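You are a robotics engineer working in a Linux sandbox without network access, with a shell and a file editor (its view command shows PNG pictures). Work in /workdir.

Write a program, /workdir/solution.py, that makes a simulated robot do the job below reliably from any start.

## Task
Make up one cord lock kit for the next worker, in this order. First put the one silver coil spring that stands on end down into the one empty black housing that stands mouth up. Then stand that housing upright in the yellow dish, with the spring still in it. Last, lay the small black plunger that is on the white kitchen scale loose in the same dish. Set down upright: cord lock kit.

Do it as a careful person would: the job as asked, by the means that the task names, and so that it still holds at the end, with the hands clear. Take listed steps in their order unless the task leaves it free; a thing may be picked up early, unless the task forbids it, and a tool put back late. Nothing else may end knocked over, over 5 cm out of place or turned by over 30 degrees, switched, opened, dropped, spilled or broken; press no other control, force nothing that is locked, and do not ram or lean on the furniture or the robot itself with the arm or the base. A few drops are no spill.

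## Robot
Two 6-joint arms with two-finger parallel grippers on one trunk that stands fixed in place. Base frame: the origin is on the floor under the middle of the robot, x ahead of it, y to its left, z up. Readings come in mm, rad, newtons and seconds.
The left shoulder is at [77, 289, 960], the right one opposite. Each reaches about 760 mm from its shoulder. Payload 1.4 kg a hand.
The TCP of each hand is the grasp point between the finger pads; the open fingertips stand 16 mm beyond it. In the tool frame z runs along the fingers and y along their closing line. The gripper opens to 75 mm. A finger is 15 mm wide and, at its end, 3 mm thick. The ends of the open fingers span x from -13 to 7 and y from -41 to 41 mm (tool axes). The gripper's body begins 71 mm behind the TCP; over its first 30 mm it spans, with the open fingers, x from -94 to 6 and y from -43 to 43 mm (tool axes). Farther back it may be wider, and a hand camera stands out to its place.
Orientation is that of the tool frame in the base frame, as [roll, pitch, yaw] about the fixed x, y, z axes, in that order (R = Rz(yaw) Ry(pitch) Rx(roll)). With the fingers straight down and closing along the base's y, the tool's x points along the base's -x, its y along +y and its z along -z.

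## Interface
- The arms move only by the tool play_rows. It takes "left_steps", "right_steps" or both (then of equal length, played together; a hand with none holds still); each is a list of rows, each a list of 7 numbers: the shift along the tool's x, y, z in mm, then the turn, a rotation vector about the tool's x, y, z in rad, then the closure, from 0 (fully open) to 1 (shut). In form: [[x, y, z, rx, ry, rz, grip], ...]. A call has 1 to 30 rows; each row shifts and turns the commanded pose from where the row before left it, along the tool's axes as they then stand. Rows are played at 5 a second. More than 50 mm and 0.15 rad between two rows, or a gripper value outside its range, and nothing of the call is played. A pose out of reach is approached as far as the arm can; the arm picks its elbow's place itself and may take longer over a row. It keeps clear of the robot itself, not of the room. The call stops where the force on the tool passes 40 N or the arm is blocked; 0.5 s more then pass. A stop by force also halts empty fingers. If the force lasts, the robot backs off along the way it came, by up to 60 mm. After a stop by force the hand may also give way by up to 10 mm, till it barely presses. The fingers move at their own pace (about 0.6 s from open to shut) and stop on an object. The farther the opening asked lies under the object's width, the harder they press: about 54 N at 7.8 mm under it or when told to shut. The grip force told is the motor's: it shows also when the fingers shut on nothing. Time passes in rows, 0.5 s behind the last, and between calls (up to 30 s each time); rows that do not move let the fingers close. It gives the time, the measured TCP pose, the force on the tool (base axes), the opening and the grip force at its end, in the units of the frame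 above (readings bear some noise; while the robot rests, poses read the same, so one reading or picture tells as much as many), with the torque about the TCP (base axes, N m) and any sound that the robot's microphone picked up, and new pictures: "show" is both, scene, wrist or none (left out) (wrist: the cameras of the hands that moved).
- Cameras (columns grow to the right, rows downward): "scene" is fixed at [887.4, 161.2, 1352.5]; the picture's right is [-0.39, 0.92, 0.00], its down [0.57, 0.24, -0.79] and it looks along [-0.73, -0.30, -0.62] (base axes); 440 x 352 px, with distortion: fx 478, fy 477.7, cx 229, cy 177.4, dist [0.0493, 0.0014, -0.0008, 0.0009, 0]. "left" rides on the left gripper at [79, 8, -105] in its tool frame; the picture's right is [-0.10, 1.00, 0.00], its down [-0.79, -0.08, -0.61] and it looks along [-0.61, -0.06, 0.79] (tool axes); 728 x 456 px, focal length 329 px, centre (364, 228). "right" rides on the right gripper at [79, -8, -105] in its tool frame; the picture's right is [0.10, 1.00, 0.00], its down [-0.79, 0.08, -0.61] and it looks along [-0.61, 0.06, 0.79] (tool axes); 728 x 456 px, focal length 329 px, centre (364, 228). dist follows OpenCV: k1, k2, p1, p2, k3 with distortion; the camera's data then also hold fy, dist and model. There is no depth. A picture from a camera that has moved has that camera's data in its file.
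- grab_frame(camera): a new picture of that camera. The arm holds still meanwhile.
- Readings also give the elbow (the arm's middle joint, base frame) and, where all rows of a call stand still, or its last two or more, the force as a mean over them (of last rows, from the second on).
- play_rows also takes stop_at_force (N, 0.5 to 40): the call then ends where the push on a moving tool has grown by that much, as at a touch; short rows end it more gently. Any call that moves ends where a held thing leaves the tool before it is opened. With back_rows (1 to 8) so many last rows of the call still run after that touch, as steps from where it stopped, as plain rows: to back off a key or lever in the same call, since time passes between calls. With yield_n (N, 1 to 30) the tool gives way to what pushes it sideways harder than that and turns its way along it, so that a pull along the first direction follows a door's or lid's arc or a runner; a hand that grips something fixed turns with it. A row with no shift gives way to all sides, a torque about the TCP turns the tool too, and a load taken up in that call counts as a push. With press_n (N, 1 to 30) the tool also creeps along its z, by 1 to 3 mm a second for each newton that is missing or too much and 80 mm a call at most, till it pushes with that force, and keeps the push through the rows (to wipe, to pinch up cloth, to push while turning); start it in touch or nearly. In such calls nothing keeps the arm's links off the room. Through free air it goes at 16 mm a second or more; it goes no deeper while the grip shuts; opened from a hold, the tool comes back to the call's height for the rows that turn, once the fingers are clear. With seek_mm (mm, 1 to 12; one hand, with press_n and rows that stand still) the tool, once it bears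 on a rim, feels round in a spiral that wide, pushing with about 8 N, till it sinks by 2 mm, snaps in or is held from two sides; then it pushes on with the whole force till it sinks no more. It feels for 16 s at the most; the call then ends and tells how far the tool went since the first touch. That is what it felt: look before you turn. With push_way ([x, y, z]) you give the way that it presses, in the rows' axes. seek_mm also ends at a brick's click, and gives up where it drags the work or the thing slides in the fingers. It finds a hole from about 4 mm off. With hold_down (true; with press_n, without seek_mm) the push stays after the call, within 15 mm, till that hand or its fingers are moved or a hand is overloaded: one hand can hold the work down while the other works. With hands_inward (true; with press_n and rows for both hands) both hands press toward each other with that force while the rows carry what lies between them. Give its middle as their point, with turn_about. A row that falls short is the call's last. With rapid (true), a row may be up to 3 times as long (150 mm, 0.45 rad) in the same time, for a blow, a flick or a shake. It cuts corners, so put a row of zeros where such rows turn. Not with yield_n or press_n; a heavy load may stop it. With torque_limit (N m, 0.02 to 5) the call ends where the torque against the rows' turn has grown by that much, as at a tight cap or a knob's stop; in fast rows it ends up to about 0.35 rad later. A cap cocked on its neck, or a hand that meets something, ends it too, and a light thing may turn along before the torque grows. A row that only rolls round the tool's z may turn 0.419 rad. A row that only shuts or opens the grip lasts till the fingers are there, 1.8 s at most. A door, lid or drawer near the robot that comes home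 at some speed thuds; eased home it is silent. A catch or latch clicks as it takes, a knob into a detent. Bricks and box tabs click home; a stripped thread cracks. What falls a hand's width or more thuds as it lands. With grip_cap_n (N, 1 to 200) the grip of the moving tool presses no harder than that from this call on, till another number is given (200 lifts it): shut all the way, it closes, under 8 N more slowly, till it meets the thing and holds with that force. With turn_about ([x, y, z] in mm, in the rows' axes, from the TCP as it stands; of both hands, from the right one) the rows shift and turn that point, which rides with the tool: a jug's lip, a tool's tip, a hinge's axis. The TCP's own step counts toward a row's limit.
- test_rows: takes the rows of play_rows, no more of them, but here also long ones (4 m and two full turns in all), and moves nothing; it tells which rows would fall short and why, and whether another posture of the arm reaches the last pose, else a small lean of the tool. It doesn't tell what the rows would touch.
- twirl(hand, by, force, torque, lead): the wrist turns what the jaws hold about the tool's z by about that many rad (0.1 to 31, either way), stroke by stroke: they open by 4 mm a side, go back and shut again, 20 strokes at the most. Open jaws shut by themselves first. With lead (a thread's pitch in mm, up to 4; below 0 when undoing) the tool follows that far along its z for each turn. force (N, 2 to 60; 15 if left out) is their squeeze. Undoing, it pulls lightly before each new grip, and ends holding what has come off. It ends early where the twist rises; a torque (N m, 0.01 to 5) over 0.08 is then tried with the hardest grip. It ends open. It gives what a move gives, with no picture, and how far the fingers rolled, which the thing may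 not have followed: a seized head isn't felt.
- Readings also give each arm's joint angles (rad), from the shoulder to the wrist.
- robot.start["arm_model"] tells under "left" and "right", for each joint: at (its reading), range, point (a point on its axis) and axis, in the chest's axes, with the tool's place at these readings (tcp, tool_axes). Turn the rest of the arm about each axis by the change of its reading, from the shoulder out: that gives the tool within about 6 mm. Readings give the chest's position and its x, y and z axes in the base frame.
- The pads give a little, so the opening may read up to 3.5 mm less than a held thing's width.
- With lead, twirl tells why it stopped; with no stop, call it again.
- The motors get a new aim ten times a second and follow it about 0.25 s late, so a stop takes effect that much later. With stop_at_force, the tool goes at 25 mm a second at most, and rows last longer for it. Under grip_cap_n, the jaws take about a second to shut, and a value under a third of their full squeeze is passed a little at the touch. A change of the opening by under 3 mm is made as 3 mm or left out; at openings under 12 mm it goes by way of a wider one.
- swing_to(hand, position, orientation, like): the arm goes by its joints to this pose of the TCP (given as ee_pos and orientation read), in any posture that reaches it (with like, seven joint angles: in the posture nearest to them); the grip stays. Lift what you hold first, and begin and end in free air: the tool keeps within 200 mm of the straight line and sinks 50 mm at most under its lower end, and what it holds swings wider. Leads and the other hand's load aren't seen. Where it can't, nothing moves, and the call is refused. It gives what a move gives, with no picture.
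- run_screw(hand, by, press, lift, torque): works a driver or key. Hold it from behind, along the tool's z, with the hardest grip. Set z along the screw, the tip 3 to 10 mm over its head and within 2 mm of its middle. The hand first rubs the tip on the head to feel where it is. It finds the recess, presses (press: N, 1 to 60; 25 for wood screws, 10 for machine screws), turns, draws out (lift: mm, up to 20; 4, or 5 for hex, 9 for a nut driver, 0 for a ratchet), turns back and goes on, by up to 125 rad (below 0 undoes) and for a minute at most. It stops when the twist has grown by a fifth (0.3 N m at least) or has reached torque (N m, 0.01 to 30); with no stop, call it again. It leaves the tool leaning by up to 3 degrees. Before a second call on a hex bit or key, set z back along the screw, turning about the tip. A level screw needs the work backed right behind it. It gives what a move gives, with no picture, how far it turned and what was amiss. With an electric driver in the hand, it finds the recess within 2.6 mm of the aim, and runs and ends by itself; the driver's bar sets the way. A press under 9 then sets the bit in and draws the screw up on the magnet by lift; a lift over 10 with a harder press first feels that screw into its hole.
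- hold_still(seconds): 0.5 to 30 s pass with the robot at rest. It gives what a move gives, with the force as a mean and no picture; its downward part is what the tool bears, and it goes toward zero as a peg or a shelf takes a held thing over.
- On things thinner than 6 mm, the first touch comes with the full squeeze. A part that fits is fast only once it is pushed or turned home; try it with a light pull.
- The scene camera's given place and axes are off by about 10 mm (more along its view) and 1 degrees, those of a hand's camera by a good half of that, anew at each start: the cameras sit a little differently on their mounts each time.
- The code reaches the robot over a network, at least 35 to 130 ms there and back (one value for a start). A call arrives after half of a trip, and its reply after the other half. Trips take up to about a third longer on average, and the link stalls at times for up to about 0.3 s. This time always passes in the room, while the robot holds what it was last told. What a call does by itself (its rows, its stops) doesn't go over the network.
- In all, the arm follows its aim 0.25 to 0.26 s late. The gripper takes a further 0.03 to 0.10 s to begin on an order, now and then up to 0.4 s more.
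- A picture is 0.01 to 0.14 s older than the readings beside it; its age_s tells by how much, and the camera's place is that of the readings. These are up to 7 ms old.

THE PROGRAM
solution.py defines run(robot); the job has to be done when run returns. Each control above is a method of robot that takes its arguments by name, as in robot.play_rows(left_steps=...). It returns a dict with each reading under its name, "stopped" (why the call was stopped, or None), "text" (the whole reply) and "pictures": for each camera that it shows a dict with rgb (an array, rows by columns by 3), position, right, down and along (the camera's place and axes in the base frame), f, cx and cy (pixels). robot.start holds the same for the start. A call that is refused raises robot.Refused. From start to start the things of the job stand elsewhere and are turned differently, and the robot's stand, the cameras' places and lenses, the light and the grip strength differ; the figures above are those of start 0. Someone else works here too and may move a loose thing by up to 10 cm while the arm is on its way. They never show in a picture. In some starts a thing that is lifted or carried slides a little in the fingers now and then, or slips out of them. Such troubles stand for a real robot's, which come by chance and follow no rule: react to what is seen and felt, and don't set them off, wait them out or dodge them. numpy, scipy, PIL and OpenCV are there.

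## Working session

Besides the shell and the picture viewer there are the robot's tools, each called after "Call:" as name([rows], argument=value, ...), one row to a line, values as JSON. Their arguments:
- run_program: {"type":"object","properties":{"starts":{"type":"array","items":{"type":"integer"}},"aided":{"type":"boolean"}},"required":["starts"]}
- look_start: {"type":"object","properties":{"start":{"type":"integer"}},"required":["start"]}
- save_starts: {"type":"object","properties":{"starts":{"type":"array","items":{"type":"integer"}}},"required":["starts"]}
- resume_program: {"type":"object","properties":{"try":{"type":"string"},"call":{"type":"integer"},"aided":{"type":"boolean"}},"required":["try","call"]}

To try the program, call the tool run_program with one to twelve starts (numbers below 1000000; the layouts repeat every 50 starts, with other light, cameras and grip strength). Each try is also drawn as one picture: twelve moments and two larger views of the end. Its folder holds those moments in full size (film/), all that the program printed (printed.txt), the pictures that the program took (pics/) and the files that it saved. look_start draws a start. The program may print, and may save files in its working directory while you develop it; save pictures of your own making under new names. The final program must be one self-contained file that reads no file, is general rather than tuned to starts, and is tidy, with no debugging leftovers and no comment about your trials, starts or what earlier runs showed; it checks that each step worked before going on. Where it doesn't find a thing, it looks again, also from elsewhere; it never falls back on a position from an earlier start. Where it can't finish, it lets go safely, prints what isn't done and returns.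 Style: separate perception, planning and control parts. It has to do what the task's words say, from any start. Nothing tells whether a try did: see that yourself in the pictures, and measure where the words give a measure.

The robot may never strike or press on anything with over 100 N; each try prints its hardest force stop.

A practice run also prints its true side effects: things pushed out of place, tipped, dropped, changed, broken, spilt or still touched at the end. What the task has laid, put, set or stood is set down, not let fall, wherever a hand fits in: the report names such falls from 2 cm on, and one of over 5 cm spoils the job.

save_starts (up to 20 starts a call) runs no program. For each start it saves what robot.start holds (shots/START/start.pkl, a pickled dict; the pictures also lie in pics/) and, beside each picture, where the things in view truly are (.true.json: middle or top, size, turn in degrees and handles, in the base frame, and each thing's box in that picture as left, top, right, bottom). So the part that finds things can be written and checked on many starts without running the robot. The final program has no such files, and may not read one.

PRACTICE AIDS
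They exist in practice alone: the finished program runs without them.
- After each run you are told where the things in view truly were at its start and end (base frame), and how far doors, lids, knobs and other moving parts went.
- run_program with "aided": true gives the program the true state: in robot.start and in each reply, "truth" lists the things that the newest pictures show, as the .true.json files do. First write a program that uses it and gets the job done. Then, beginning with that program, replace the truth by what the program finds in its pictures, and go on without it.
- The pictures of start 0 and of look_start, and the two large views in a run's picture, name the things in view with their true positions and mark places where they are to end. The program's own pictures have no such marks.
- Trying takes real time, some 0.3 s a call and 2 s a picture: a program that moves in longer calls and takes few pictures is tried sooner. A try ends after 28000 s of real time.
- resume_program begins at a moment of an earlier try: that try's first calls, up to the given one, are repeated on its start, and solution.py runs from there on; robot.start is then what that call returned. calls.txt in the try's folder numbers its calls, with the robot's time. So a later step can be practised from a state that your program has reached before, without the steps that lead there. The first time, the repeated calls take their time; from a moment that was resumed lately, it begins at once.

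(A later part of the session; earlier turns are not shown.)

```bash
cd /workdir; ls; wc -l src/*.py; diff -rq src src_053
```

```text
all.pkl
ba.py
build.py
cal0.pkl
cal26.pkl
cal8.pkl
calfit.py
calfit2.py
calfit3.py
crops.py
d1.py
d2.py
d3.py
d4.py
d5.py
dev_mover.py
dev_tail.py
ds
dsl.py
e1.py
e10.py
e11.py
e12.py
e13.py
e14.py
e15.py
e16.py
e17.py
e18.py
e19.py
e2.py
e20.py
e21.py
e3.py
e4.py
e5.py
e6.py
e7.py
e8.py
e9.py
ed.py
em.pk
exp_base.py
fingers.pkl
fingfit.py
fingfit2.py
h_new.py
held.pkl
held2.pkl
held3.pkl
hv.pkl
ins.sh
kin.py
lg.sh
lib.py
lin.pkl
m.png
m1.png
mkds.py
mkexp.py
mont.py
moves.pkl
nov.pkl
o1.txt
o2.txt
p1.py
p2.py
p3.py
p4.py
p5.py
pics
pl_dark.pkl
r31.pkl
rect.py
replay.py
runs
scalefit.py
shots
sol_015.py
sol_016.py
sol_017.py
sol_021.py
sol_023.py
sol_047_final.py
solution.py
src
src_021
src_028
src_038
src_042
src_045
src_047
src_053
start0
summ.py
t1.py
t10.py
t11.py
t12.py
t13.py
t14.py
t15.py
t16.py
t17.py
t18.py
t19.py
t2.py
t20.py
t21.py
t22.py
t23.py
t24.py
t25.py
t26.py
t27.py
t28.py
t29.py
t3.py
t30.py
t31.py
t32.py
t33.py
t34.py
t35.py
t36.py
t37.py
t38.py
t39.py
t4.py
t40.py
t41.py
t42.py
t43.py
t44.py
t45.py
t46.py
t47.py
t48.py
t49.py
t5.py
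t50.py
t51.py
t52.py
t53.py
t54.py
t54_021_start14.pkl
t54_021_start17.pkl
t55.py
t56.py
t57.py
t58.py
t59.py
t6.py
t60.py
t61.py
t62.py
t63.py
t64.py
t65.py
t66.py
t67.py
t68.py
t69.py
t7.py
t70.py
t71.py
t72.py
t73.py
t74.py
t75.py
t8.py
t80.py
t81.py
t82.py
t83.py
t84.py
t85.py
t86.pkl
t86.py
t87.py
t88.py
t89.py
t9.py
t90.py
t91.py
t92.py
t93.py
t94.py
t95.py
t96.py
t97.py
t98.py
tab.py
vw.py
   120 src/a_geom.py
   275 src/b2_things.py
   329 src/b_see.py
   200 src/c_world.py
   270 src/d_plan.py
   187 src/e_arm.py
   647 src/f_job.py
  2028 total
```

```bash
cd /workdir; cat src/f_job.py
```

```text
# ---------------------------------------------------------------- control: looking

class Lookout:
    """Moves the hands' cameras about to calibrate them and to find things."""

    CALIBRATION_VIEWS = ((190, 0, 12, 0), (150, -45, 0, 0), (110, -45, 20, 10), (100, 0, 5, -12), (150, 45, 0, 0),
                         (110, 40, 20, 0), (150, 0, 30, 12), (120, -20, 8, 0), (120, 20, 15, -8), (170, -30, 5, 8))
    SWEEP = ((380, 170), (560, 170), (520, -20), (380, 350))
    AROUND = np.array([(0, 0), (-70, 60), (-70, -60), (70, 0)])

    def __init__(self, robot):
        self.robot, self.world = robot, World(robot.start)
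        self.arms = {hand: Arm(robot, hand, self.world) for hand in HANDS}
        self.first_views = [View(robot.start["pictures"]["scene"])]
        self.first_views += [self.world.view(hand, robot.start) for hand in HANDS]
        self.active, self.calibrated, self.view = None, set(), None

    def place(self, name):
        return self.world.place(self.world.things[name])

    def activate(self, hand):
        """That arm, with the other one out of its way."""
        for other in HANDS:
            if other != hand and self.active in (None, other):
                self.arms[other].park()
        self.active = hand
        return self.arms[hand]

    def use(self, hand):
        if hand not in self.calibrated:
            self.calibrate(hand)
        return self.activate(hand)

    def overviews(self, hands, near=None):
        """Sets of wide views from high up: of the surroundings of a place, or else of the whole table."""
        if near is None:
            yield self.first_views
        for hand in hands:
            side = 1 if hand == "left" else -1
            for x, y in np.array(self.SWEEP) * [1, side] if near is None else near[:2] + self.AROUND:
                target = np.array([x, y, self.world.table])
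                pose = look_pose(self.world, hand, target, 240, lead=0.3, least_height=OVER_ALL)
                if pose is not None and self.activate(hand).visit(pose, OVER_ALL):
                    yield [self.arms[hand].look()]
        if self.active and not self.arms[self.active].held:
            self.arms[self.active].park()
        yield [View(self.robot.grab_frame(camera="scene")["pictures"]["scene"])]

    def calibrate(self, hand):
        """Look at the scale from several poses, with the fingers standing out against it."""
        world = self.world
        if "scale" in world.things and self.calibrate_over_scale(self.activate(hand)):
            return
        for views in self.overviews(HANDS):
            for _, pose in sorted((locate_scale(view, world.table) for view in views), key=lambda fit: -fit[0]):
                if pose is not None:
                    world.expect("scale", pose, pose[2])
                    if self.calibrate_over_scale(self.activate(hand)):
                        return
        raise Trouble("the scale was not found")

    def calibrate_over_scale(self, arm):
        world, good, fingers = self.world, 0, [0, 0]
        for k, (distance, *angles) in enumerate(self.CALIBRATION_VIEWS):
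            pose = look_pose(world, arm.hand, self.place("scale") + SCALE_TOP * UP, distance, *np.radians(angles), -0.06)
            arm.spread((50, 34, 60)[k % 3])
            if not arm.visit(pose, 100):
                continue
            view = arm.look()
            view.finger_edges = find_fingers(view, 12 if min(fingers) else 40)
            for edges in view.finger_edges:
                fingers[int(edges.points[0, 1] > 0)] += 1
            edges = find_scale(view, world.table, world.things["scale"].pose)
            if edges is not None:
                world.note(view, "scale", edges)
                good += 1
            world.adjust(view, 4)
            dbg("cal", arm.hand, k, good, fingers, world.things["scale"].pose, world.table)  #DBG
            if good >= 7 and min(fingers) >= 3 or k >= 3 and not good:
                break
        if good >= 3 and min(fingers) >= 1:
            self.calibrated.add(arm.hand)
        return arm.hand in self.calibrated

    def sight(self, arm, name, within=130.0, bearing=False):
        """Take a picture and find a thing within some mm of where it was; tells whether it was found.

        With bearing, the fingertips bear on the ground beside it.
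        """
        world, view = self.world, arm.look()
        place = self.place(name)
        if name == "dish":
            edges = find_dish(view, world.table, place)
        elif name == "plunger":
            scale = world.support(place)[0] == "scale" and find_scale(view, world.table, world.things["scale"].pose)
            if scale:
                world.note(view, "scale", scale)
            edges = find_plunger(view, place, within, world.dark_things())
        else:
            thing, flat = world.things[name], unit(view.camera.p - place - HOUSING_TOP * UP)[2] < 0.42
            edges = track_housing(view, place, thing.pose[2]) if name == "housing" and thing.seen and flat else None
            edges = edges or find_upright(view, name, place, within, world.off_scale)
        if edges is not None:
            dbg("see", name, edges.place - place, round(np.degrees(edges.yaw)), getattr(view, "dbg", 0), *(["glint", float(glint_in_mouth(view, edges.place, edges.yaw))] if name == "housing" else []))  #DBG
            world.note(view, name, edges)
        else: dbg("see", name, "NOT FOUND", getattr(view, "dbg", 0))  #DBG
        if bearing and world.things[name].seen:
            view.bears_beside, world.things[name].felt_by = world.things[name], arm.hand
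        world.adjust(view)
        self.view = view
        return edges is not None

    def inspect(self, arm, name, within=130.0):
        """Look at a thing from afar and then from near; tells whether it is there."""
        arm.spread(40)
        views = [(110, 0), (90, 0.4), (90, -0.4)] if name == "dish" else [(100, 0), (45, 0.7), (45, -0.7), (45, 0)]
        found = 0
        for k, (distance, swing) in enumerate(views):
            if k == 0 and self.world.things[name].seen and name != "dish":
                distance = 60
            if not arm.visit(look_pose(self.world, arm.hand, self.place(name) + 20 * UP, distance, swing, lead=0.15)):
                continue
            found += self.sight(arm, name, within)
            if found >= 2 and self.world.things[name].seen >= (2 if name == "dish" else 3) or k == 1 and not found:
                break
        return min(found, self.world.things[name].seen) >= 2

    def spring_inside(self, arm):
        """Look steeply into the housing along its long side, from where its cord hole doesn't glint."""
        for distance, swing in ((45, 0.0), (80, 0.3), (80, -0.3), (35, 0.2), (35, -0.2), (110, 0.0)):
            swing += off_line(self.world, arm.hand)
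            pose = look_pose(self.world, arm.hand, self.place("housing") + 20 * UP, distance, swing, lead=0.3)
            if arm.visit(pose) and self.sight(arm, "housing"):
                place, yaw = self.place("housing"), self.world.things["housing"].pose[2]
                along = abs(unit((self.view.camera.p - place) * [1, 1, 0]) @ heading(yaw)) > 0.75
                if along and glint_in_mouth(self.view, place, yaw) > 1.45:
                    return True
        return False

    def free_spot(self, hand):
        """The nearest place for the housing that a picture shows to be bare, or None."""
        arm, spots = self.use(hand), work_spots(self.world, hand)
        while spots:
            if arm.visit(look_pose(self.world, hand, spots[0], 160, lead=0.22)):
                view = arm.look()
                for spot in spots:
                    if is_bare(view, spot):
                        return spot
            spots = [spot for spot in spots if np.linalg.norm(spot - spots[0]) > 70]
        return None

    def leads(self, name, views):
        """Places where these views may show a thing, likeliest first."""
        table = self.world.table
        if name == "dish":
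            return [edges.place for edges in (find_dish(view, table) for view in views) if edges is not None]
        found = [spot for view in views for spot in spots(view, table, name == "spring")]
        return [place for _, place in sorted(found, key=lambda spot: -spot[0])
                if place[0] > 200 and self.world.off_scale(place)]

    def locate(self, name, hand=None):
        if not self.search(name, hand):
            raise Trouble(f"the {name} was not found")

    def make_known(self, name, hand):
        """Have that hand look at a thing, unless it was the last to do so."""
        if self.world.things[name].seen_by != hand:
            self.locate(name, hand)

    def search(self, name, hand=None):
        """Look for a thing where it was last, then follow the leads in wider views; tells whether it was found."""
        world, tried = self.world, []
        last = self.place(name) if name in world.things else None
        if last is not None and self.inspect(self.use(hand or self.hand_for(last)), name):
            return True
        for views in self.overviews([hand] if hand else HANDS if last is None else [self.active], last):
            for place in self.leads(name, views)[:4]:
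                chosen = hand or self.hand_for(place)
                if (world.kinematics[chosen].distance(place) > (800 if name == "dish" else 660)
                        or any(np.linalg.norm(place - p) < 25 for p in tried)
                        or last is not None and np.linalg.norm(place - last) > 200):
                    continue
                tried.append(place)
                arm = self.use(chosen)
                world.expect(name, place)
                if self.inspect(arm, name, 70):
                    return True
        world.things.pop(name, None)
        return False

    def hand_for(self, place):
        if self.active and self.world.kinematics[self.active].distance(place) < 600:
            return self.active
        return nearest_hands(self.world, place)[0]


# ---------------------------------------------------------------- control: the job

class Held:
    """A thing between the fingers: its foot's place and its axes in the tool frame, and where it was taken."""

    def __init__(self, name, place, yaw, p, R):
        self.name, self.origin = name, (place, R)
        self.foot, self.axes = R.T @ (place - p) * [1, 0, 1], R.T @ turn(yaw * UP)


class Job(Lookout):
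    GRIP_FORCE = {"spring": 4, "housing": 14, "plunger": 12}
    HELD_WIDTH = {"spring": (3.5, 7.5), "housing": (7.5, 13.5), "plunger": (6.5, 13.0)}
    SHORT = 0.4  # The spring is aimed that short of the mouth's middle, since a sinking hand drifts outward.
    MOST_STEPS, MOST_TROUBLES = 20, 8

    def __init__(self, robot):
        super().__init__(robot)
        self.inserted = self.loaded = False
        self.dish_moved, self.plunger_turns = np.zeros(3), 0

    def watch(self, arm, thing, bearing=False):
        """Look at a thing that should not have moved; tells whether it was seen."""
        seen = self.sight(arm, thing.name, bearing=bearing)
        if self.world.things[thing.name] is not thing:
            self.world.alarms += 1
            raise Trouble(f"the {thing.name} is no longer where it was")
        return seen

    def straddle(self, grasp, heights):
        """Bring the open fingers down astride a thing through these heights over the hold, looking on the way."""
        arm, thing, unseen = self.use(grasp.hand), self.world.things[grasp.name], 0
        arm.spread(grasp.opening)
        p, R = grasp.pose(self.world.place(thing))
        arm.travel(p + 40 * UP, R)
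        for height in heights:
            unseen = 0 if self.watch(arm, thing) else unseen + 1
            if unseen > 1:
                raise Trouble(f"the {thing.name} is no longer in view")
            arm.move(*grasp.pose(self.world.place(thing) + height * UP), 4, settle=True)
        return arm

    def close_in(self, arm, grasp, height, within):
        """Bring the fingers to rest at a height over the hold, within so many mm along, across and up."""
        thing = self.world.things[grasp.name]
        for slack in np.linspace(1, 2, 12):
            self.watch(arm, thing)
            p, R = grasp.pose(self.world.place(thing) + height * UP)
            miss = (p - arm.pose()[0]) @ turn(grasp.yaw * UP)
            dbg("take", grasp.name, "miss", miss)  #DBG
            if (np.abs(miss) < slack * np.array(within)).all():
                return
            arm.move(p, R, 4, settle=True)
        raise Trouble(f"the fingers did not come to rest at the {grasp.name}")

    def feel_ground(self, arm, grasp):
        """Lower the fingers astride a thing till they touch what it rests on, to know how high that is."""
        world, thing = self.world, self.world.things[grasp.name]
        foot = world.place(thing)
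        if grasp.room(world, foot - (arm.tip() - foot)[2] * UP) < 1.5:
            return
        for depth in (6, 12):
            arm.shift((foot[2] - depth - arm.tip()[2]) * UP, 2.0, joints=arm.IN_PLANE)
            dbg("feel", grasp.name, (arm.tip() - foot)[2], np.array(arm.reply[arm.hand + "_contact_force"]))  #DBG
            if (arm.tip() - foot)[2] > 3.5 - depth:
                self.watch(arm, thing, bearing=True)
                dbg("felt", thing.pose[3], world.table, world.place(thing) - foot)  #DBG
                break
        for other in world.things.values():
            if {thing.name, other.name} == {"spring", "housing"} and not other.felt_by:
                other.pose[3] = thing.pose[3]

    def take(self, grasp):
        """Close in on a thing and grip it."""
        world, name, thing = self.world, grasp.name, self.world.things[grasp.name]
        over = 2.0 if name == "plunger" else 0.0
        arm = self.straddle(grasp, (22, 9, over))
        if name != "housing" and not thing.felt_by:
            self.feel_ground(arm, grasp)
            arm.move(*grasp.pose(self.place(name) + over * UP), 4, settle=True)
        self.close_in(arm, grasp, over, (1.2, 0.8, 0.7) if name == "spring" else (1.5, 0.8, 1.5))
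        if name == "plunger":
            height = (arm.pose()[0] - grasp.pose(self.place(name))[0])[2]
            arm.shift(-(height + 0.5) * UP, 1, settle=True, joints=arm.IN_PLANE)
            self.watch(arm, thing)
            dbg("take", name, "miss", grasp.pose(self.place(name))[0] - arm.pose()[0])  #DBG
        tru(arm)  #DBG
        p, R = arm.pose()
        arm.grip(self.GRIP_FORCE[name])
        held = Held(name, self.place(name), thing.pose[2], (p + arm.pose()[0]) / 2, R)
        dbg("gripped", name, arm.opening, arm.reply[arm.hand + "_finger_force"], held.foot)  #DBG
        least, most = self.HELD_WIDTH[name]
        if not least < arm.opening < most:
            arm.open(grasp.opening)
            world.expect(name, self.place(name), thing.pose[2])
            raise Trouble(f"the grip did not get the {name} right")
        arm.held = held
< truncated lines 296-341 >
...spring"), self.place("housing"))[0]
        self.make_known("spring", hand)
        self.make_known("housing", hand)
        awkward = world.kinematics[hand].distance(self.place("housing")) > UPRIGHT_REACH or not plan_spring(world, hand)
        spot = self.free_spot(hand) if awkward else None
        if spot is not None or abs(off_line(world, hand)) > 0.2:
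            self.line_up("housing", hand, spot)
        grasp = plan_spring(world, hand)
        if grasp is None:
            raise Trouble("the spring is out of reach")
        dbg("SPRING", grasp.hand, np.degrees([grasp.pitch, off_line(world, hand)]))  #DBG
        beside = Grasp(hand, "housing", along_housing(world, hand), grasp.pitch, WAYS["housing"][0][1])
        if not world.things["housing"].felt_by and beside.room(world, self.place("housing")) > 3:
            self.feel_ground(self.straddle(beside, (20, 0)), beside)
            self.arms[hand].shift(30 * UP, 8)
        arm = self.take(grasp)
        self.lift(arm)
        arm.held.foot = find_held_foot(arm.look(), arm.held.foot, arm.held.axes)
        dbg("foot", arm.held.foot); tru(arm)  #DBG
        for aside in (0, 0, 0.35, -0.35, 0, 0.7, -0.7):
            if self.hover(arm, self.over_housing(arm, grasp), aside) and self.insert(arm):
                self.inserted = True
                return self.seat_spring(hand)
            arm.shift(max(12 - self.spring_offset(arm)[2], 2) * UP, 3, joints=arm.IN_PLANE)
        raise Trouble("the spring did not go into the housing")

    def over_housing(self, arm, grasp):
        """Carry the held spring to over the housing, wherever that now is; gives the hand's axes."""
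        world = self.world
        for _ in range(3):
            housing, R = world.things["housing"], grasp.turned(along_housing(world, arm.hand))
            arm.carry(np.r_[housing.pose[:2], world.table + CARRY_HEIGHT + 15], R, 22)
            if not self.sight(arm, "housing"):
                self.locate("housing", arm.hand)
            elif world.things["housing"] is housing:
                arm.held.foot = find_held_foot(self.view, arm.held.foot, arm.held.axes)
                dbg("foot", arm.held.foot, self.view.dbg)  #DBG
                return R
            if abs(off_line(world, arm.hand)) > 0.4:
                raise Trouble("the housing has been turned")
            world.things["housing"].pose[3] = housing.pose[3]
        raise Trouble("the housing doesn't stay in view")

    def hover(self, arm, R, aside):
        """Bring the held spring to rest over the mouth, so many mm aside of its middle; tells whether it got there."""
        housing, short = self.world.things["housing"], self.SHORT * unit(R[:, 0] * [1, 1, 0])
        seen = housing.seen
        arm.carry(self.place("housing") + short + (HOUSING_TOP + 12) * UP, R, 6, settle=True)
        for slack in np.linspace(1, 1.8, 12):
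            along, across, height = self.aim_spring(arm)
            if not 3.5 < height < 8.5 or abs(along + self.SHORT) > 0.9 * slack or abs(across - aside) > 1.5:
                arm.carry(self.place("housing") + short + (HOUSING_TOP + 6) * UP, R, 4, settle=True)
            elif abs(across - aside) > 0.2 * slack:
                arm.sidestep(across - aside)
            else:
                return self.world.things["housing"] is housing and housing.seen > seen
        return False

    def sink(self, arm, depth, along=None, settle=False):
        """Lower the held spring's foot into the mouth, to so many mm beyond its middle or else straight down.

        Gives how far beyond the middle and how deep it got.
        """
        beyond, _, height = self.spring_offset(arm)
        ahead = 0.0 if along is None else along - beyond
        arm.shift(ahead * heading(arm.kinematics.bearing(arm.foot())) - (height + depth) * UP, 2.0,
                  settle=settle, joints=arm.IN_PLANE)
        beyond, _, height = self.spring_offset(arm)
        dbg("sink", depth, settle, beyond, -height); peek(arm)  #DBG
        return beyond, -height

    def insert(self, arm):
        """Lower the held spring into the mouth and let go of it over the bore; tells whether it got there."""
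        along, depth = self.sink(arm, 4.5, -self.SHORT)
        entered = depth > 3.0
        if not entered and depth > 1.5 and -1.2 < along < 1.3:
            along, depth = self.sink(arm, 5.8)
            entered = depth > 3.5
        if not entered or abs(along) > 2.0:
            return False
        for slack in np.linspace(0.5, 1.3, 6):
            if abs(along) < slack and 3.5 < depth < 7.7:
                arm.open(15)
                peek(arm)  #DBG
                arm.shift(30 * UP, 8)
                return True
            along, depth = self.sink(arm, 5.8, 0.0, settle=True)
        return False

    def seat_spring(self, hand):
        """Pinch along the mouth just over its rim, till nothing is felt there: that rights a spring which has caught."""
        world, arm = self.world, self.arms[hand]
        grasp = next(holds(world, [hand], "housing", ways=ALONG_MOUTH), None)
        if grasp is None:
            return
        world.expect("housing", self.place("housing"), world.things["housing"].pose[2])
        self.sight(arm, "housing")
        over = HOUSING_TOP + 2.5 - lowest_tip(*grasp.pose(np.zeros(3)), 0)[2]
        self.straddle(grasp, (over + 10, over))
        for _ in range(4):
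            self.close_in(arm, grasp, over, (2.5, 0.7, 0.9))
            arm.grip(self.GRIP_FORCE["spring"])
            width = arm.opening
            dbg("PINCH", width, (arm.tip() - self.place("housing"))[2]); peek(arm)  #DBG
            arm.open(grasp.opening)
            if width < EMPTY:
                return
            over += 1.5 * (width > self.HELD_WIDTH["spring"][1])
        raise Trouble("the spring does not drop into the housing")

    def spring_offset(self, arm):
        """The held spring's foot from the mouth: how far beyond it, to its right and over it."""
        R, off = arm.pose()[1], arm.foot() - self.place("housing") - HOUSING_TOP * UP
        return -off @ unit(R[:, 0] * [1, 1, 0]), -off @ unit(R[:, 1] * [1, 1, 0]), off[2]

    def aim_spring(self, arm):
        """Look at the held spring and the mouth beyond it; gives the spring's offset."""
        world, view, held = self.world, arm.look(), arm.held
        mask = np.zeros(view.grey.shape, np.uint8)
        fill_hull(mask, view.tool_camera.project(held.foot + SHAPES["spring"] @ held.axes.T))
        clear = view.clear * (1 - cv2.dilate(mask, disc(3)))
        edges = trace_mouth(view, self.place("housing"), world.things["housing"].pose[2], clear)
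        dbg("  mouth", None if edges is None else (edges.place - self.place("housing"), len(edges.points)))  #DBG
        if edges is not None:
            world.note(view, "housing", edges)
        world.adjust(view)
        dbg("aim", np.array(self.spring_offset(arm))); tru(arm)  #DBG
        return self.spring_offset(arm)

    def slide_dish(self, hand, p, R, way):
        """Take the dish loosely by its near rim and slide it a short way, with what is in it."""
        dbg("PULL", hand, way, np.degrees(np.arccos(-R[2, 2])))  #DBG
        world, arm, dish = self.world, self.use(hand), self.world.things["dish"]
        rim = p - self.place("dish")
        arm.spread(32)
        arm.travel(p - 45 * R[:, 2], R)
        for back in (30, 0, 0, 0, 0):
            if not self.watch(arm, dish) and back:
                raise Trouble("the dish is no longer in view")
            p = self.place("dish") + rim - back * R[:, 2]
            if np.linalg.norm(p - arm.pose()[0]) < 3:
                break
            arm.move(p, R, 5)
        peek(arm)  #DBG
        before, moved = self.place("dish"), self.dish_moved
        self.dish_moved = moved + way
        for name in [*filter(self.in_dish, ("housing", "plunger")), "dish"]:
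            world.expect(name, self.place(name) + way, world.things[name].pose[2])
        arm.open(6 + rim_slant(R))
        peek(arm); dbg(arm.opening)  #DBG
        arm.shift(way, 3)
        peek(arm)  #DBG
        arm.open(32)
        arm.shift(-30 * R[:, 2], 8)
        self.locate("dish", hand)
        self.dish_moved = moved + (self.place("dish") - before) * [1, 1, 0]
        tru(arm); dbg("moved", self.dish_moved)  #DBG

    def put_dish_back(self):
        plan = plan_push(self.world, -self.dish_moved)
        if plan is None:
            raise Trouble("the dish can't be slid back")
        self.slide_dish(*plan)

    def over_dish(self, arm, grasp, spot_for):
        """Carry the held thing to over its spot in the dish; gives that spot and the hand's axes."""
        checked = None
        for _ in range(4):
            dish, found = self.world.things["dish"], spot_for(self.world, grasp)
            if found is None:
                break
            spot, R = found
            arm.carry(np.r_[spot[:2], self.world.table + OVER_RIM], R, 22)
            tru(arm)  #DBG
            before = self.place("dish")
            if not self.sight(arm, "dish") and dish is not checked:
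                self.locate("dish", arm.hand)
                checked = self.world.things["dish"]
            elif self.world.things["dish"] is dish:
                return spot + self.place("dish") - before, R
        raise Trouble("no spot in the dish is in reach")

    def housing_into_dish(self):
        world = self.world
        self.locate("dish")
        hands = nearest_hands(world, self.place("dish"))
        if not serves_dish(world, hands[0], PITCHES[-2]):
            plan = plan_pull(world, np.linalg.norm(self.dish_moved))
            if plan is not None:
                return self.slide_dish(*plan)
            if not serves_dish(world, hands[0], PITCHES[-1]):
                raise Trouble("the dish is out of reach")
        grasp = plan_housing(world, hands)
        if grasp is None:
            in_line = abs(off_line(world, hands[0])) < 0.2
            return self.line_up("housing", hands[0], self.free_spot(hands[0]) if in_line else None)
        dbg("HOUSING", grasp.hand, np.degrees([grasp.pitch, off_line(world, grasp.hand)]))  #DBG
        self.make_known("dish", grasp.hand)
        self.locate("housing", grasp.hand)
        grasp = plan_housing(world, [grasp.hand]) or grasp
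        arm = self.take(grasp)
        self.lift(arm)
        self.set_down(arm, *self.over_dish(arm, grasp, housing_spot), 21)

    def plunger_into_dish(self):
        world = self.world
        hands = nearest_hands(world, self.place("dish"))
        grasp = plan_plunger(world, hands, PITCHES[-1] if self.plunger_turns > 1 else PITCHES[-3])
        if grasp is None:
            self.plunger_turns += 1
            return self.line_up("plunger", hands[0], nearer_spot(world, hands[0]))
        dbg("PLUNGER", grasp.hand, np.degrees(grasp.pitch), grasp.opening)  #DBG
        self.make_known("plunger", grasp.hand)
        grasp = plan_plunger(world, [grasp.hand], PITCHES[-1]) or grasp
        arm = self.take(grasp)
        self.lift(arm)
        self.set_down(arm, *self.over_dish(arm, grasp, plunger_spot), arm.opening + 7, False)

    def in_dish(self, name):
        return name in self.world.things and self.world.support(self.place(name))[0] == "dish"

    def spring_is_in(self):
        """Whether the spring that was let go in the mouth shows inside the housing, or at least nowhere else."""
        if self.spring_inside(self.arms[self.active]):
            return True
        if self.search("spring"):
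            return False
        print("Not confirmed: the spring was let go in the housing, but can't be seen in it")
        return True

    def next_step(self):
        """Look at how the work stands; gives the step to do, or None if all is done."""
        self.locate("housing")
        if self.inserted and not self.loaded:
            self.inserted = self.loaded = self.spring_is_in()
        if not self.loaded:
            return self.spring_into_housing
        if not self.in_dish("housing"):
            return self.housing_into_dish
        if "plunger" not in self.world.things:
            self.world.expect("plunger", self.place("scale"))
        if not self.in_dish("plunger") or not len(dark_marks(self.view, dish_floor(self.world), 36, self.world.dark_things())):
            self.locate("plunger")
        if not self.in_dish("plunger"):
            return self.plunger_into_dish
        return self.put_dish_back if np.linalg.norm(self.dish_moved) > DISH_LEEWAY else None

    def recover(self):
        """Stand whatever the hand still holds back where it was taken, and draw the hand up."""
        if self.active is None:
            return
        arm = self.arms[self.active]
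        if arm.held and arm.opening < EMPTY:
            self.world.expect(arm.held.name, arm.foot())
            arm.open(20)
        if arm.stopped:
            arm.regain()
        if arm.held:
            place, R = arm.held.origin
            arm.shift(max(self.world.table + OVER_RIM - arm.foot()[2], 0) * UP, 10, tolerance=np.inf)
            arm.carry(np.r_[place[:2], self.world.table + OVER_RIM], R, 22)
            self.set_down(arm, place, R, arm.opening + 10)
        arm.rise(60)

    def work(self):
        """Do step after step, and try again after a trouble; gives the trouble that ended the work, or None."""
        troubles = []
        for _ in range(self.MOST_STEPS):
            try:
                self.recover()
                step = self.next_step()
                if step is None:
                    return None
                step()
            except (Trouble, self.robot.Refused) as trouble:
                troubles.append(str(trouble))
                dbg("TROUBLE", trouble); print(len(_REC), trouble); peek(self.arms[self.active])  #DBG
                if sum("not found" in t for t in troubles) > 1: break  #DBG
                if len(troubles) >= self.MOST_TROUBLES:
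                    break
        return troubles[-1] if troubles else "the steps did not hold"

    def withdraw(self):
        """Let go of whatever is held and take the hands clear of the work."""
        for _ in range(3):
            try:
                self.recover()
                return self.arms[self.active or HANDS[0]].park()
            except (Trouble, self.robot.Refused) as trouble:
                print("While withdrawing:", trouble)

    def undone(self):
        steps = {"putting the spring into the housing": self.loaded,
                 "standing the housing in the dish": self.in_dish("housing"),
                 "laying the plunger in the dish": self.in_dish("plunger"),
                 "sliding the dish back": np.linalg.norm(self.dish_moved) <= DISH_LEEWAY}
        return [step for step, done in steps.items() if not done] or ["the last check of the kit"]


def run(robot):
    job = Job(robot)
    try:
        trouble = job.work()
    finally:
        job.withdraw()
    if trouble:
        print(f"Not done: {', '.join(job.undone())}, because {trouble}")
```

```bash
cd /workdir; sed -n 294,343p src/f_job.py; cat src/e_arm.py
```

```text
            raise Trouble(f"the grip did not get the {name} right")
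        arm.held = held
        del world.things[name]
        return arm

    def lift(self, arm):
        arm.shift((self.world.table + CARRY_HEIGHT - arm.foot()[2]) * UP, 10, tolerance=15)
        if arm.held.name != "spring": peek(arm)  #DBG

    def set_down(self, arm, place, R, opening, feel=True):
        """Lower the held thing to a place and on till it bears, let go and draw the hand up."""
        arm.carry(place + 8 * UP, R, 6, settle=True)
        for depth in range(0, 13, 3):
            before = (arm.foot() - place)[2]
            arm.carry(place - depth * UP, R, 4)
            height = (arm.foot() - place)[2]
            dbg("set", arm.foot() - place)  #DBG
            if height + depth > 3.5 and before - height < 1.2 or height < 2.5 and not feel:
                break
        held, foot, axes = arm.held, arm.foot(), arm.pose()[1] @ arm.held.axes
        dbg("set", foot - place); peek(arm)  #DBG
        arm.open(opening)
        peek(arm)  #DBG
        self.world.expect(held.name, foot, np.arctan2(axes[1, 0], axes[0, 0]))
        arm.shift(30 * UP, 8)

    def line_up(self, name, hand, spot=None):
        """Put a thing on a spot, or where it is, with its long side pointing along that hand's arm."""
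        place = self.place(name)
        holders = nearest_hands(self.world, place) if name == "plunger" else sorted(HANDS, key=lambda h: h != hand)
        plan = plan_turn(self.world, holders, name, hand, place if spot is None else spot)
        if plan is None:
            raise Trouble(f"the {name} is out of reach")
        grasp, R = plan
        dbg("TURN", name, grasp.hand, np.degrees(grasp.pitch), spot)  #DBG
        self.make_known(name, grasp.hand)
        arm = self.take(grasp)
        spot = arm.held.origin[0] if spot is None else np.r_[spot[:2], arm.held.origin[0][2]]
        height = 9 if name == "plunger" or np.linalg.norm(spot - arm.foot()) < 10 else CARRY_HEIGHT
        arm.shift(height * UP, 7, tolerance=15)
        arm.carry(spot + height * UP, R, 8 if height < 10 else 22)
        self.set_down(arm, spot, R, 22)
        self.locate(name, hand)

    def spring_into_housing(self):
        world = self.world
        self.locate("spring")
        hand = nearest_hands(world, self.place("spring"), self.place("housing"))[0]
        self.make_known("spring", hand)
        self.make_known("housing", hand)


# ---------------------------------------------------------------- control: one arm

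EMPTY = 3.0


class Arm:
    """Moves a hand to true poses, making up for the calibrated errors and the joints' friction."""

    FRICTION = np.array([0.003, 0.012, 0.007, 0.005, 0.005, 0.005])
    FINEST = np.array([0.0015, 0.0008, 0.001, 0.002, 0.004, 0.004])
    SHAKE = np.outer(np.linspace(1.5, 0.3, 24) * np.cos(np.arange(24) * 2 * np.pi / 3),
                     [0.005, 0.016, -0.016, 0.013, 0.007, 0.007])
    ALL, IN_PLANE, LAST = np.array([[1] * 6, [0, 1, 1, 1, 0, 0], [0] * 5 + [1]], bool)

    def __init__(self, robot, hand, world):
        self.robot, self.hand, self.world = robot, hand, world
        self.kinematics = world.kinematics[hand]
        self.bias, self.play, self.droop = np.zeros((3, 6))
        self.read(robot.start)
        self.way, self.settled = np.zeros((2, 6))
        self.take_aim()
        self.closure, self.held, self.stopped, self.barred = 0.0, None, False, []

    def take_aim(self):
        """Take the arm to be commanded to where it rests."""
        self.aim = self.joints + self.droop
        self.command = self.kinematics.forward(self.aim)

    def regain(self):
        """After a stop, go up a little and find out anew where the arm is commanded to."""
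        droop, self.stopped = self.droop, False
        self.shift(20 * UP, 5, settle=True, tolerance=np.inf)
        self.droop = droop
        self.take_aim()

    def read(self, reply):
        self.reply, self.opening = reply, reply[self.hand + "_width"]
        R = Rotation.from_euler("xyz", reply[self.hand + "_orientation"]).as_matrix()
        near = np.array(reply[self.hand + "_joint angles"])[Kinematics.JOINTS]
        p = np.array(reply[self.hand + "_ee_pos"], float)
        self.joints = self.kinematics.inverse(p, R, near, -0.1, -0.1)[0] + self.bias

    def error(self, joints):
        return self.world.joint_errors(self.hand, self.kinematics.gravity(joints)) + self.play

    def pose(self):
        return self.kinematics.forward(self.joints + self.error(self.joints))

    def foot(self):
        """Where the held thing's foot is."""
        p, R = self.pose()
        return p + R @ self.held.foot

    def tip(self):
        """Where the lowest corner of the fingertips is."""
        return lowest_tip(*self.pose(), self.opening)

    def look(self):
        self.reply = {**self.reply, **self.robot.grab_frame(camera=self.hand)}
        view = self.world.view(self.hand, self.reply, self.play)
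        self.bias = self.bias + 0.5 * (view.joints - self.joints)
        self.joints, self.play = view.joints, view.play
        return view

    def move(self, p, R, pace=35.0, settle=False, joints=ALL, tolerance=5.0):
        """Go straight to a pose with these joints, by pace mm a row; with settle, precisely."""
        start, axes = self.pose()
        spin = rotvec(axes.T @ R)
        count = int(np.ceil(max(np.linalg.norm(p - start) / pace, np.linalg.norm(spin) / 0.11, 1)))
        if np.linalg.norm(p - start) > 60:
            self.play = np.zeros(6)
        q, path = self.joints, []
        for share in np.arange(1, count + 1) / count:
            true, miss = self.kinematics.inverse(start + share * (p - start), axes @ turn(share * spin),
                                                 q + self.error(q), 0.08, 0.3)
            q = true - self.error(true)
            path.append(q)
        if miss > tolerance:
            raise Trouble(f"the {self.hand} hand can't reach {np.round(p)}")
        (self.settle if settle else self.follow)(path, joints)
        dbg("  mv", self.hand[0], len(path), settle, "lag", (self.aim - self.joints) * 1e3, "miss", (self.pose()[0] - p) @ turn(self.kinematics.bearing(p) * UP))  #DBG

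    def shift(self, by, pace=35.0, **options):
        p, R = self.pose()
        self.move(p + by, R, pace, **options)

    def carry(self, place, R, pace, settle=False):
        """Take the held thing's foot to a place."""
        self.move(place - R @ self.held.foot, R, pace, settle)

    def sidestep(self, by):
        """Move the fingertips along their closing line with the last joint alone, which is the finest."""
        lever = self.kinematics.jacobian(self.joints)[:3, 5] @ self.kinematics.forward(self.joints)[1][:, 1]
        self.settle([self.joints + self.LAST * by / lever], self.LAST)

    def follow(self, path, joints):
        """Play a path of joint readings. Each joint's aim leads it by its friction."""
        way, last, aims = self.way, self.joints, []
        for q in path:
            moves = np.abs(q - last) > self.FINEST
            way, last = np.where(moves, np.sign(q - last), way), np.where(moves, q, last)
            aims.append(last + self.droop + way * self.FRICTION)
        self.send(np.where(joints, aims, self.aim), rest=4)
        self.way = np.where(joints, way, self.way)

    def settle(self, path, joints):
        """Play a path with a dying tremor, which leaves the joints in the middle of their friction's dead band."""
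        aims = np.vstack([path, path[-1] + self.SHAKE, path[-1]]) + self.droop
        self.send(np.where(joints, aims, self.aim))
        self.way, self.settled = np.where(joints, 0.0, self.way), self.settled + joints
        self.droop = self.droop + joints * (self.aim - self.joints - self.droop) / np.minimum(self.settled + 0.5, 5)

    def send(self, aims, rest=1, **options):
        rows = []
        for aim in aims:
            shift, spin = self.step_to(aim)
            widest = np.abs(aim - self.aim).max()
            parts = 1 + int(max(np.linalg.norm(shift) / 46, np.linalg.norm(spin) / 0.14, widest / 0.15))
            rows += [self.row_to(q) for q in np.linspace(self.aim, aim, parts + 1)[1:]]
            self.aim = aim
        rows += [[0.0] * 6 + [self.closure]] * rest
        for end in range((len(rows) - 1) % 30 + 1, len(rows) + 1, 30):
            self.read(self.robot.play_rows(**{self.hand + "_steps": rows[max(end - 30, 0):end]}, **options))
            if self.reply["stopped"] or "out of reach" in self.reply["text"]:
                self.take_aim()
                self.stopped = True
                raise Trouble(f"the {self.hand} arm was stopped: {self.reply['stopped'] or 'out of reach'}")
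        if self.held and self.opening < EMPTY:
            raise Trouble(f"the {self.held.name} is not in the hand")

    def step_to(self, q):
        (p, R), (to, axes) = self.command, self.kinematics.forward(q)
        return R.T @ (to - p), rotvec(R.T @ axes)

    def row_to(self, q):
        """The next row, in round figures that the robot follows exactly."""
        (p, R), (shift, spin) = self.command, self.step_to(q)
        shift, spin = np.round(shift, 1), np.radians(np.round(np.degrees(spin), 2))
        self.command = p + R @ shift, R @ turn(spin)
        return [*map(float, shift), *map(float, spin), self.closure]

    def spread(self, opening):
        """Set empty fingers to an opening with the next move."""
        if not self.held:
            self.closure = 1 - opening / 75

    def open(self, opening):
        self.held = None
        self.spread(opening)
        self.send([self.aim])

    def grip(self, force):
        self.closure = 1.0
        self.send([self.aim] * 2, grip_cap_n=force)

    def rise(self, height):
        """Go straight up till the fingertips are that high over the table."""
        missing = self.world.table + height - self.tip()[2]
        if missing > 6:
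            self.shift(missing * UP, 20, tolerance=np.inf)

    def travel(self, p, R, height=58.0):
        """Go to a pose, passing at least that high over the table."""
        self.rise(height)
        lack = self.world.table + height - (p + TIP * R[:, 2])[2]
        if lack > 6:
            self.move(p + lack * UP, R, tolerance=np.inf)
        self.move(p, R)

    def visit(self, pose, height=58.0):
        """Go to a pose for a picture, unless there is none or it has failed before; tells whether it went."""
        if pose is None or any(np.linalg.norm(pose[0] - p) < 30 for p in self.barred):
            return False
        try:
            self.travel(*pose, height)
        except Trouble:
            if self.stopped or not self.held:
                self.barred.append(pose[0])
            raise
        return True

    def park(self):
        x, y, _ = self.kinematics.shoulder
        side = np.sign(y)
        self.travel(np.array([x + 220, y + side * 90, self.world.table + 240]), tool_axes(side * 0.3), 100)
```

```bash
cd /workdir; cat lg.sh; ./lg.sh 053_start400 85 175 | cut -c1-220 | head -150
```

```text
#!/bin/bash
# lg.sh run from to [pattern-to-drop]
awk -v a=$2 -v b=$3 '{n=substr($1,2,length($1)-2)+0; if(n>=a&&n<=b)print}' runs/$1/dbg.txt | grep -vE "${4:-  mv |cal }" | sed -E 's/ +/ /g; s/\.0([] ])/\1/g; s/ D\[[^]]*\] y[^ ]* t[^ ]*//; s/ P\[[^]]*\] y[^ ]* t90//' | cut -c1-170
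[85] feel spring 1.07 [2.2 1.3 3.5]
[86] see spring [-0.8 0.5 0] 0 0.33
[86] felt 0.19 747.82 [-0.5 -0.8 1.5]
[88] see spring [0.5 0.1 0] 0 0.41
[88] take spring miss [ 0.8 -0.8 1.4]
[90] see spring [-0.1 -0.4 0] 0 0.33
[90] take spring miss [ 0 -0.7 0.5]
[90] truth S[368 -2 758] y-159 t0 H[ 412 -137 762] y-156 t0
[91] gripped spring 5.50 6.20 [ 0.3 -0 25.2]
[93] foot [-0 0 25.2]
[93] truth S[367 -2 804] y-159 t0 H[ 412 -137 762] y-156 t0
[95] see housing [ 0.4 -0.3 0] 25 0.79 glint 0.60
[95] foot [-0.1 0 25.2] (-0.050000000000000044, 0.31812432)
[98] mouth (array([-0.4, -0.0, -0]), 29)
[98] aim [ 1.1 0.7 13.9]
[98] truth S[ 413 -137 797] y-179 t1 H[ 412 -137 762] y-156 t0
[100] mouth (array([ 0.0, -0.1, -0]), 19)
[100] aim [ 0.4 -0.4 5.9]
[100] truth S[ 412 -136 789] y-179 t0 H[ 412 -137 762] y-156 t0
[102] mouth (array([-0.0, -0.3, -0]), 18)
[102] aim [ 0.2 -0.3 6]
[102] truth S[ 412 -136 789] y-178 t0 H[ 412 -137 762] y-156 t0
[104] mouth (array([-0.0, 0.6, 0]), 20)
[104] aim [0.9 0.2 5.8]
[104] truth S[ 413 -136 789] y-178 t0 H[ 412 -137 762] y-156 t0
[106] mouth (array([ 0.1, -0.0, -0]), 19)
[106] aim [ 0.8 -0.2 5.3]
[106] truth S[ 412 -136 788] y-179 t1 H[ 412 -137 762] y-156 t0
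[108] mouth (array([ 0.2, 0.3, -0]), 14)
[108] aim [-0.9 -0.3 4.8]
[108] truth S[ 411 -137 788] y-179 t0 H[ 412 -137 762] y-156 t0
[110] mouth (array([-0.2, -0.3, 0]), 12)
[110] aim [-1.4 -0.2 4]
[110] truth S[ 411 -137 787] y-179 t0 H[ 412 -137 762] y-156 t0
[111] sink 4.50 False -0.44 1.24
[112] truth S[ 411 -136 782] y-179 t0 H[ 412 -137 762] y-156 t0
[115] see housing [-0 0.3 0] 25 0.78 glint 0.60
[115] foot [-0.3 0 25.2] (-0.55, 0.4340725)
[118] mouth (array([ 0.2, -0.3, -0]), 23)
[118] aim [-0.8 -0.7 11.7]
[118] truth S[ 410 -137 795] y-179 t0 H[ 412 -137 762] y-156 t0
[120] mouth (array([-0.0, 0.1, -0]), 17)
[120] aim [-0.7 0.1 6]
[120] truth S[ 411 -137 789] y-179 t0 H[ 412 -137 762] y-156 t0
[121] sink 4.50 False -3.57 1.58
[122] truth S[ 409 -138 782] y-179 t0 H[ 412 -137 762] y-156 t4
[125] see housing [1.5 0.2 0] 25 0.78 glint 0.60
[125] foot [-0.1 0 25.2] (0.44999999999999996, 0.40308887)
[128] mouth (array([-0.4, 0.0, -0]), 25)
[128] aim [-0.5 0.4 12.1]
[128] truth S[ 412 -137 796] y-179 t0 H[ 413 -136 762] y-156 t0
[130] mouth (array([-0.1, 0.4, -0]), 17)
[130] aim [0.1 0.1 5.6]
[130] truth S[ 413 -136 789] y-179 t0 H[ 413 -136 762] y-156 t0
[132] mouth (array([ 0.5, -0.2, -0]), 17)
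[132] aim [-0.6 0.3 6.6]
[132] truth S[ 412 -137 790] y-179 t0 H[ 413 -136 762] y-156 t0
[133] sink 4.50 False -2.60 1.79
[134] truth S[ 411 -138 782] y-179 t0 H[ 413 -136 762] y-156 t1
[137] see housing [0.5 0.8 0] 24 0.77 glint 0.62
[137] foot [ 0.1 0 25.2] (0.44999999999999996, 0.4136212)
[140] mouth (array([-0.5, 0.3, -0]), 21)
[140] aim [-1.8 0.7 11.8]
[140] truth S[ 412 -137 796] y-180 t0 H[ 413 -135 762] y-156 t0
[142] mouth (array([-0.1, 0.1, -0]), 21)
[142] aim [0.3 0.3 7.4]
[142] truth S[ 413 -136 791] y-180 t0 H[ 413 -135 762] y-156 t0
[144] mouth (array([-0.2, 0.2, -0]), 21)
[144] aim [ 0.7 -0.4 7.4]
[144] truth S[ 413 -135 791] y180 t0 H[ 413 -135 762] y-156 t0
[146] mouth (array([ 0.4, 0.0, -0]), 17)
[146] aim [-0.8 0.2 5.9]
[146] truth S[ 412 -136 789] y-180 t0 H[ 413 -135 762] y-156 t0
[148] mouth (array([-0.2, 0.2, -0]), 16)
[148] aim [-0.6 -0.4 5.8]
[148] truth S[ 412 -136 790] y180 t0 H[ 413 -135 762] y-156 t0
[149] sink 4.50 False -0.15 2.28
[150] truth S[ 413 -135 782] y180 t0 H[ 414 -135 762] y-156 t1
[151] sink 5.80 False -0.06 2.47
[152] truth S[ 413 -135 782] y180 t0 H[ 414 -135 762] y-156 t2
[155] see housing [ 1.2 -0.4 0] 24 0.80 glint 0.63
[155] foot [-0 0 25.2] (-0.30000000000000004, 0.41323876)
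[158] mouth (array([ 0.0, -0.6, 0]), 32)
[158] aim [ 1.6 -1.2 12.8]
[158] truth S[ 414 -135 797] y-180 t0 H[ 414 -136 762] y-156 t0
[160] mouth (array([ 0.2, -0.3, -0]), 18)
[160] aim [ 0.1 -0.3 5.9]
[160] truth S[ 413 -136 790] y-180 t0 H[ 414 -136 762] y-156 t0
[162] mouth (array([-0.2, 0.5, -0]), 19)
[162] aim [ 0.3 -0.1 6.5]
[162] truth S[ 414 -136 790] y-179 t0 H[ 414 -136 762] y-156 t0
[163] sink 4.50 False 0.00 2.88
[164] truth S[ 414 -136 781] y-179 t0 H[ 414 -136 762] y-156 t0
[165] sink 5.80 False 0.86 5.37
[166] truth S[ 414 -136 779] y-179 t0 H[ 414 -136 762] y-156 t0
[167] sink 5.80 True 0.87 6.97
[168] truth S[ 414 -136 777] y-179 t0 H[ 414 -136 762] y-156 t0
[169] sink 5.80 True -0.32 5.26
[170] truth S[ 413 -136 779] y-179 t0 H[ 414 -136 762] y-156 t0
[172] truth S[ 415 -136 761] y-158 t0 H[ 414 -136 762] y-156 t0
[174] see housing [ 0.8 -0.7 0] 28 0.70 glint 2.26
```

```bash
cd /workdir; cat dev_tail.py; cat t93.py; cat vw.py
```

```text
import pickle, traceback
np.set_printoptions(suppress=True, linewidth=250, precision=1, floatmode="fixed", legacy="1.25")
_LINES, _REC = [], []
def dbg(*a):
    _LINES.append("[%d] " % len(_REC) + " ".join("%.2f" % x if isinstance(x, float) else str(x) for x in a))
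def peek(arm):
    tru(arm, arm.robot.grab_frame(camera=arm.hand))
def tru(arm, reply=None):
    T = {t["name"]: t for t in (reply or arm.reply).get("truth", [])}
    out = []
    for n, k in (("yellow dish", "D"), ("coil spring", "S"), ("cord lock housing with spring", "H"), ("cord lock plunger", "P")):
        if n in T: out.append("%s%s y%s t%s" % (k, np.array(T[n].get("centre", T[n].get("top"))), T[n].get("yaw"), T[n].get("tilt")))
    if out: dbg("    truth", *out)
class _Rec:
    def __init__(s, robot):
        s.robot, s.start, s.Refused = robot, robot.start, robot.Refused
    def __getattr__(s, name):
        def call(**kw):
            r = getattr(s.robot, name)(**kw)
            c = dict(r); c["pictures"] = {k: dict(p, rgb=cv2.imencode(".png", p["rgb"])[1]) for k, p in (r.get("pictures") or {}).items()}
            _REC.append((name, kw, c))
            return r
        return call
_main = run
def run(robot):
    try:
        _main(_Rec(robot))
    except Exception:
        print(traceback.format_exc()[-900:])
    open("dbg.txt", "w").write("\n".join(_LINES) + "\n")
    pickle.dump((robot.start, _REC), open("rec.pkl", "wb"))
import glob,re,numpy as np,sys
rows=[]
for f in sorted(sum((glob.glob('runs/%s*/dbg.txt'%a) for a in sys.argv[1:]),[])):
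    last=None
    for l in open(f):
        if '] aim' in l: last=[float(x) for x in re.findall(r'-?\d+\.\d',l.split('aim')[1])]
        if '] sink 4.5' in l and last:
            a=l.split(); rows.append(last+[float(a[4]),float(a[5])]); last=None
R=np.array(rows);print(len(R),R.mean(0).round(2),R.std(0).round(2));print(np.corrcoef(R.T).round(2))
ok=R[:,4]>2.2
A=np.c_[np.ones(ok.sum()),R[ok,0],R[ok,2]-6]
for k in (3,4):
    c=np.linalg.lstsq(A,R[ok,k],rcond=None)[0];print(c.round(2),(R[ok,k]-A@c).std().round(2))
print(R[(R[:,3]>1.8)|~ok])
# usage: vw.py run calls... : crops around the fingertips
import sys
from replay import *
run=sys.argv[1]; calls=[int(a) for a in sys.argv[2:] if a.isdigit()]
opt=dict(a.split('=') for a in sys.argv[2:] if '=' in a)
w=int(opt.get('w',50));k=int(opt.get('k',3));n=int(opt.get('n',4));gam=float(opt.get('g',.6))
ims=[]
for i,h,r in views(run):
    if i in calls or (i+1 in calls and 0):
        p=r['pictures'][h]; rgb=p['rgb']
        cx,cy=int(opt.get('x',364)),int(opt.get('y',205))
        a=cv2.copyMakeBorder(rgb,400,400,400,400,0)[cy-w+400:cy+w+400,cx-w+400:cx+w+400]
        im=cv2.resize((255*(a[:,:,::-1]/255.)**gam).astype(np.uint8),None,fx=k,fy=k,interpolation=cv2.INTER_CUBIC)
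        cv2.putText(im,str(i),(2,14),0,.5,(0,255,255),1); ims.append(im)
while len(ims)%n: ims.append(0*ims[0])
cv2.imwrite('m.png',np.vstack([np.hstack(ims[i:i+n]) for i in range(0,len(ims),n)]))
```

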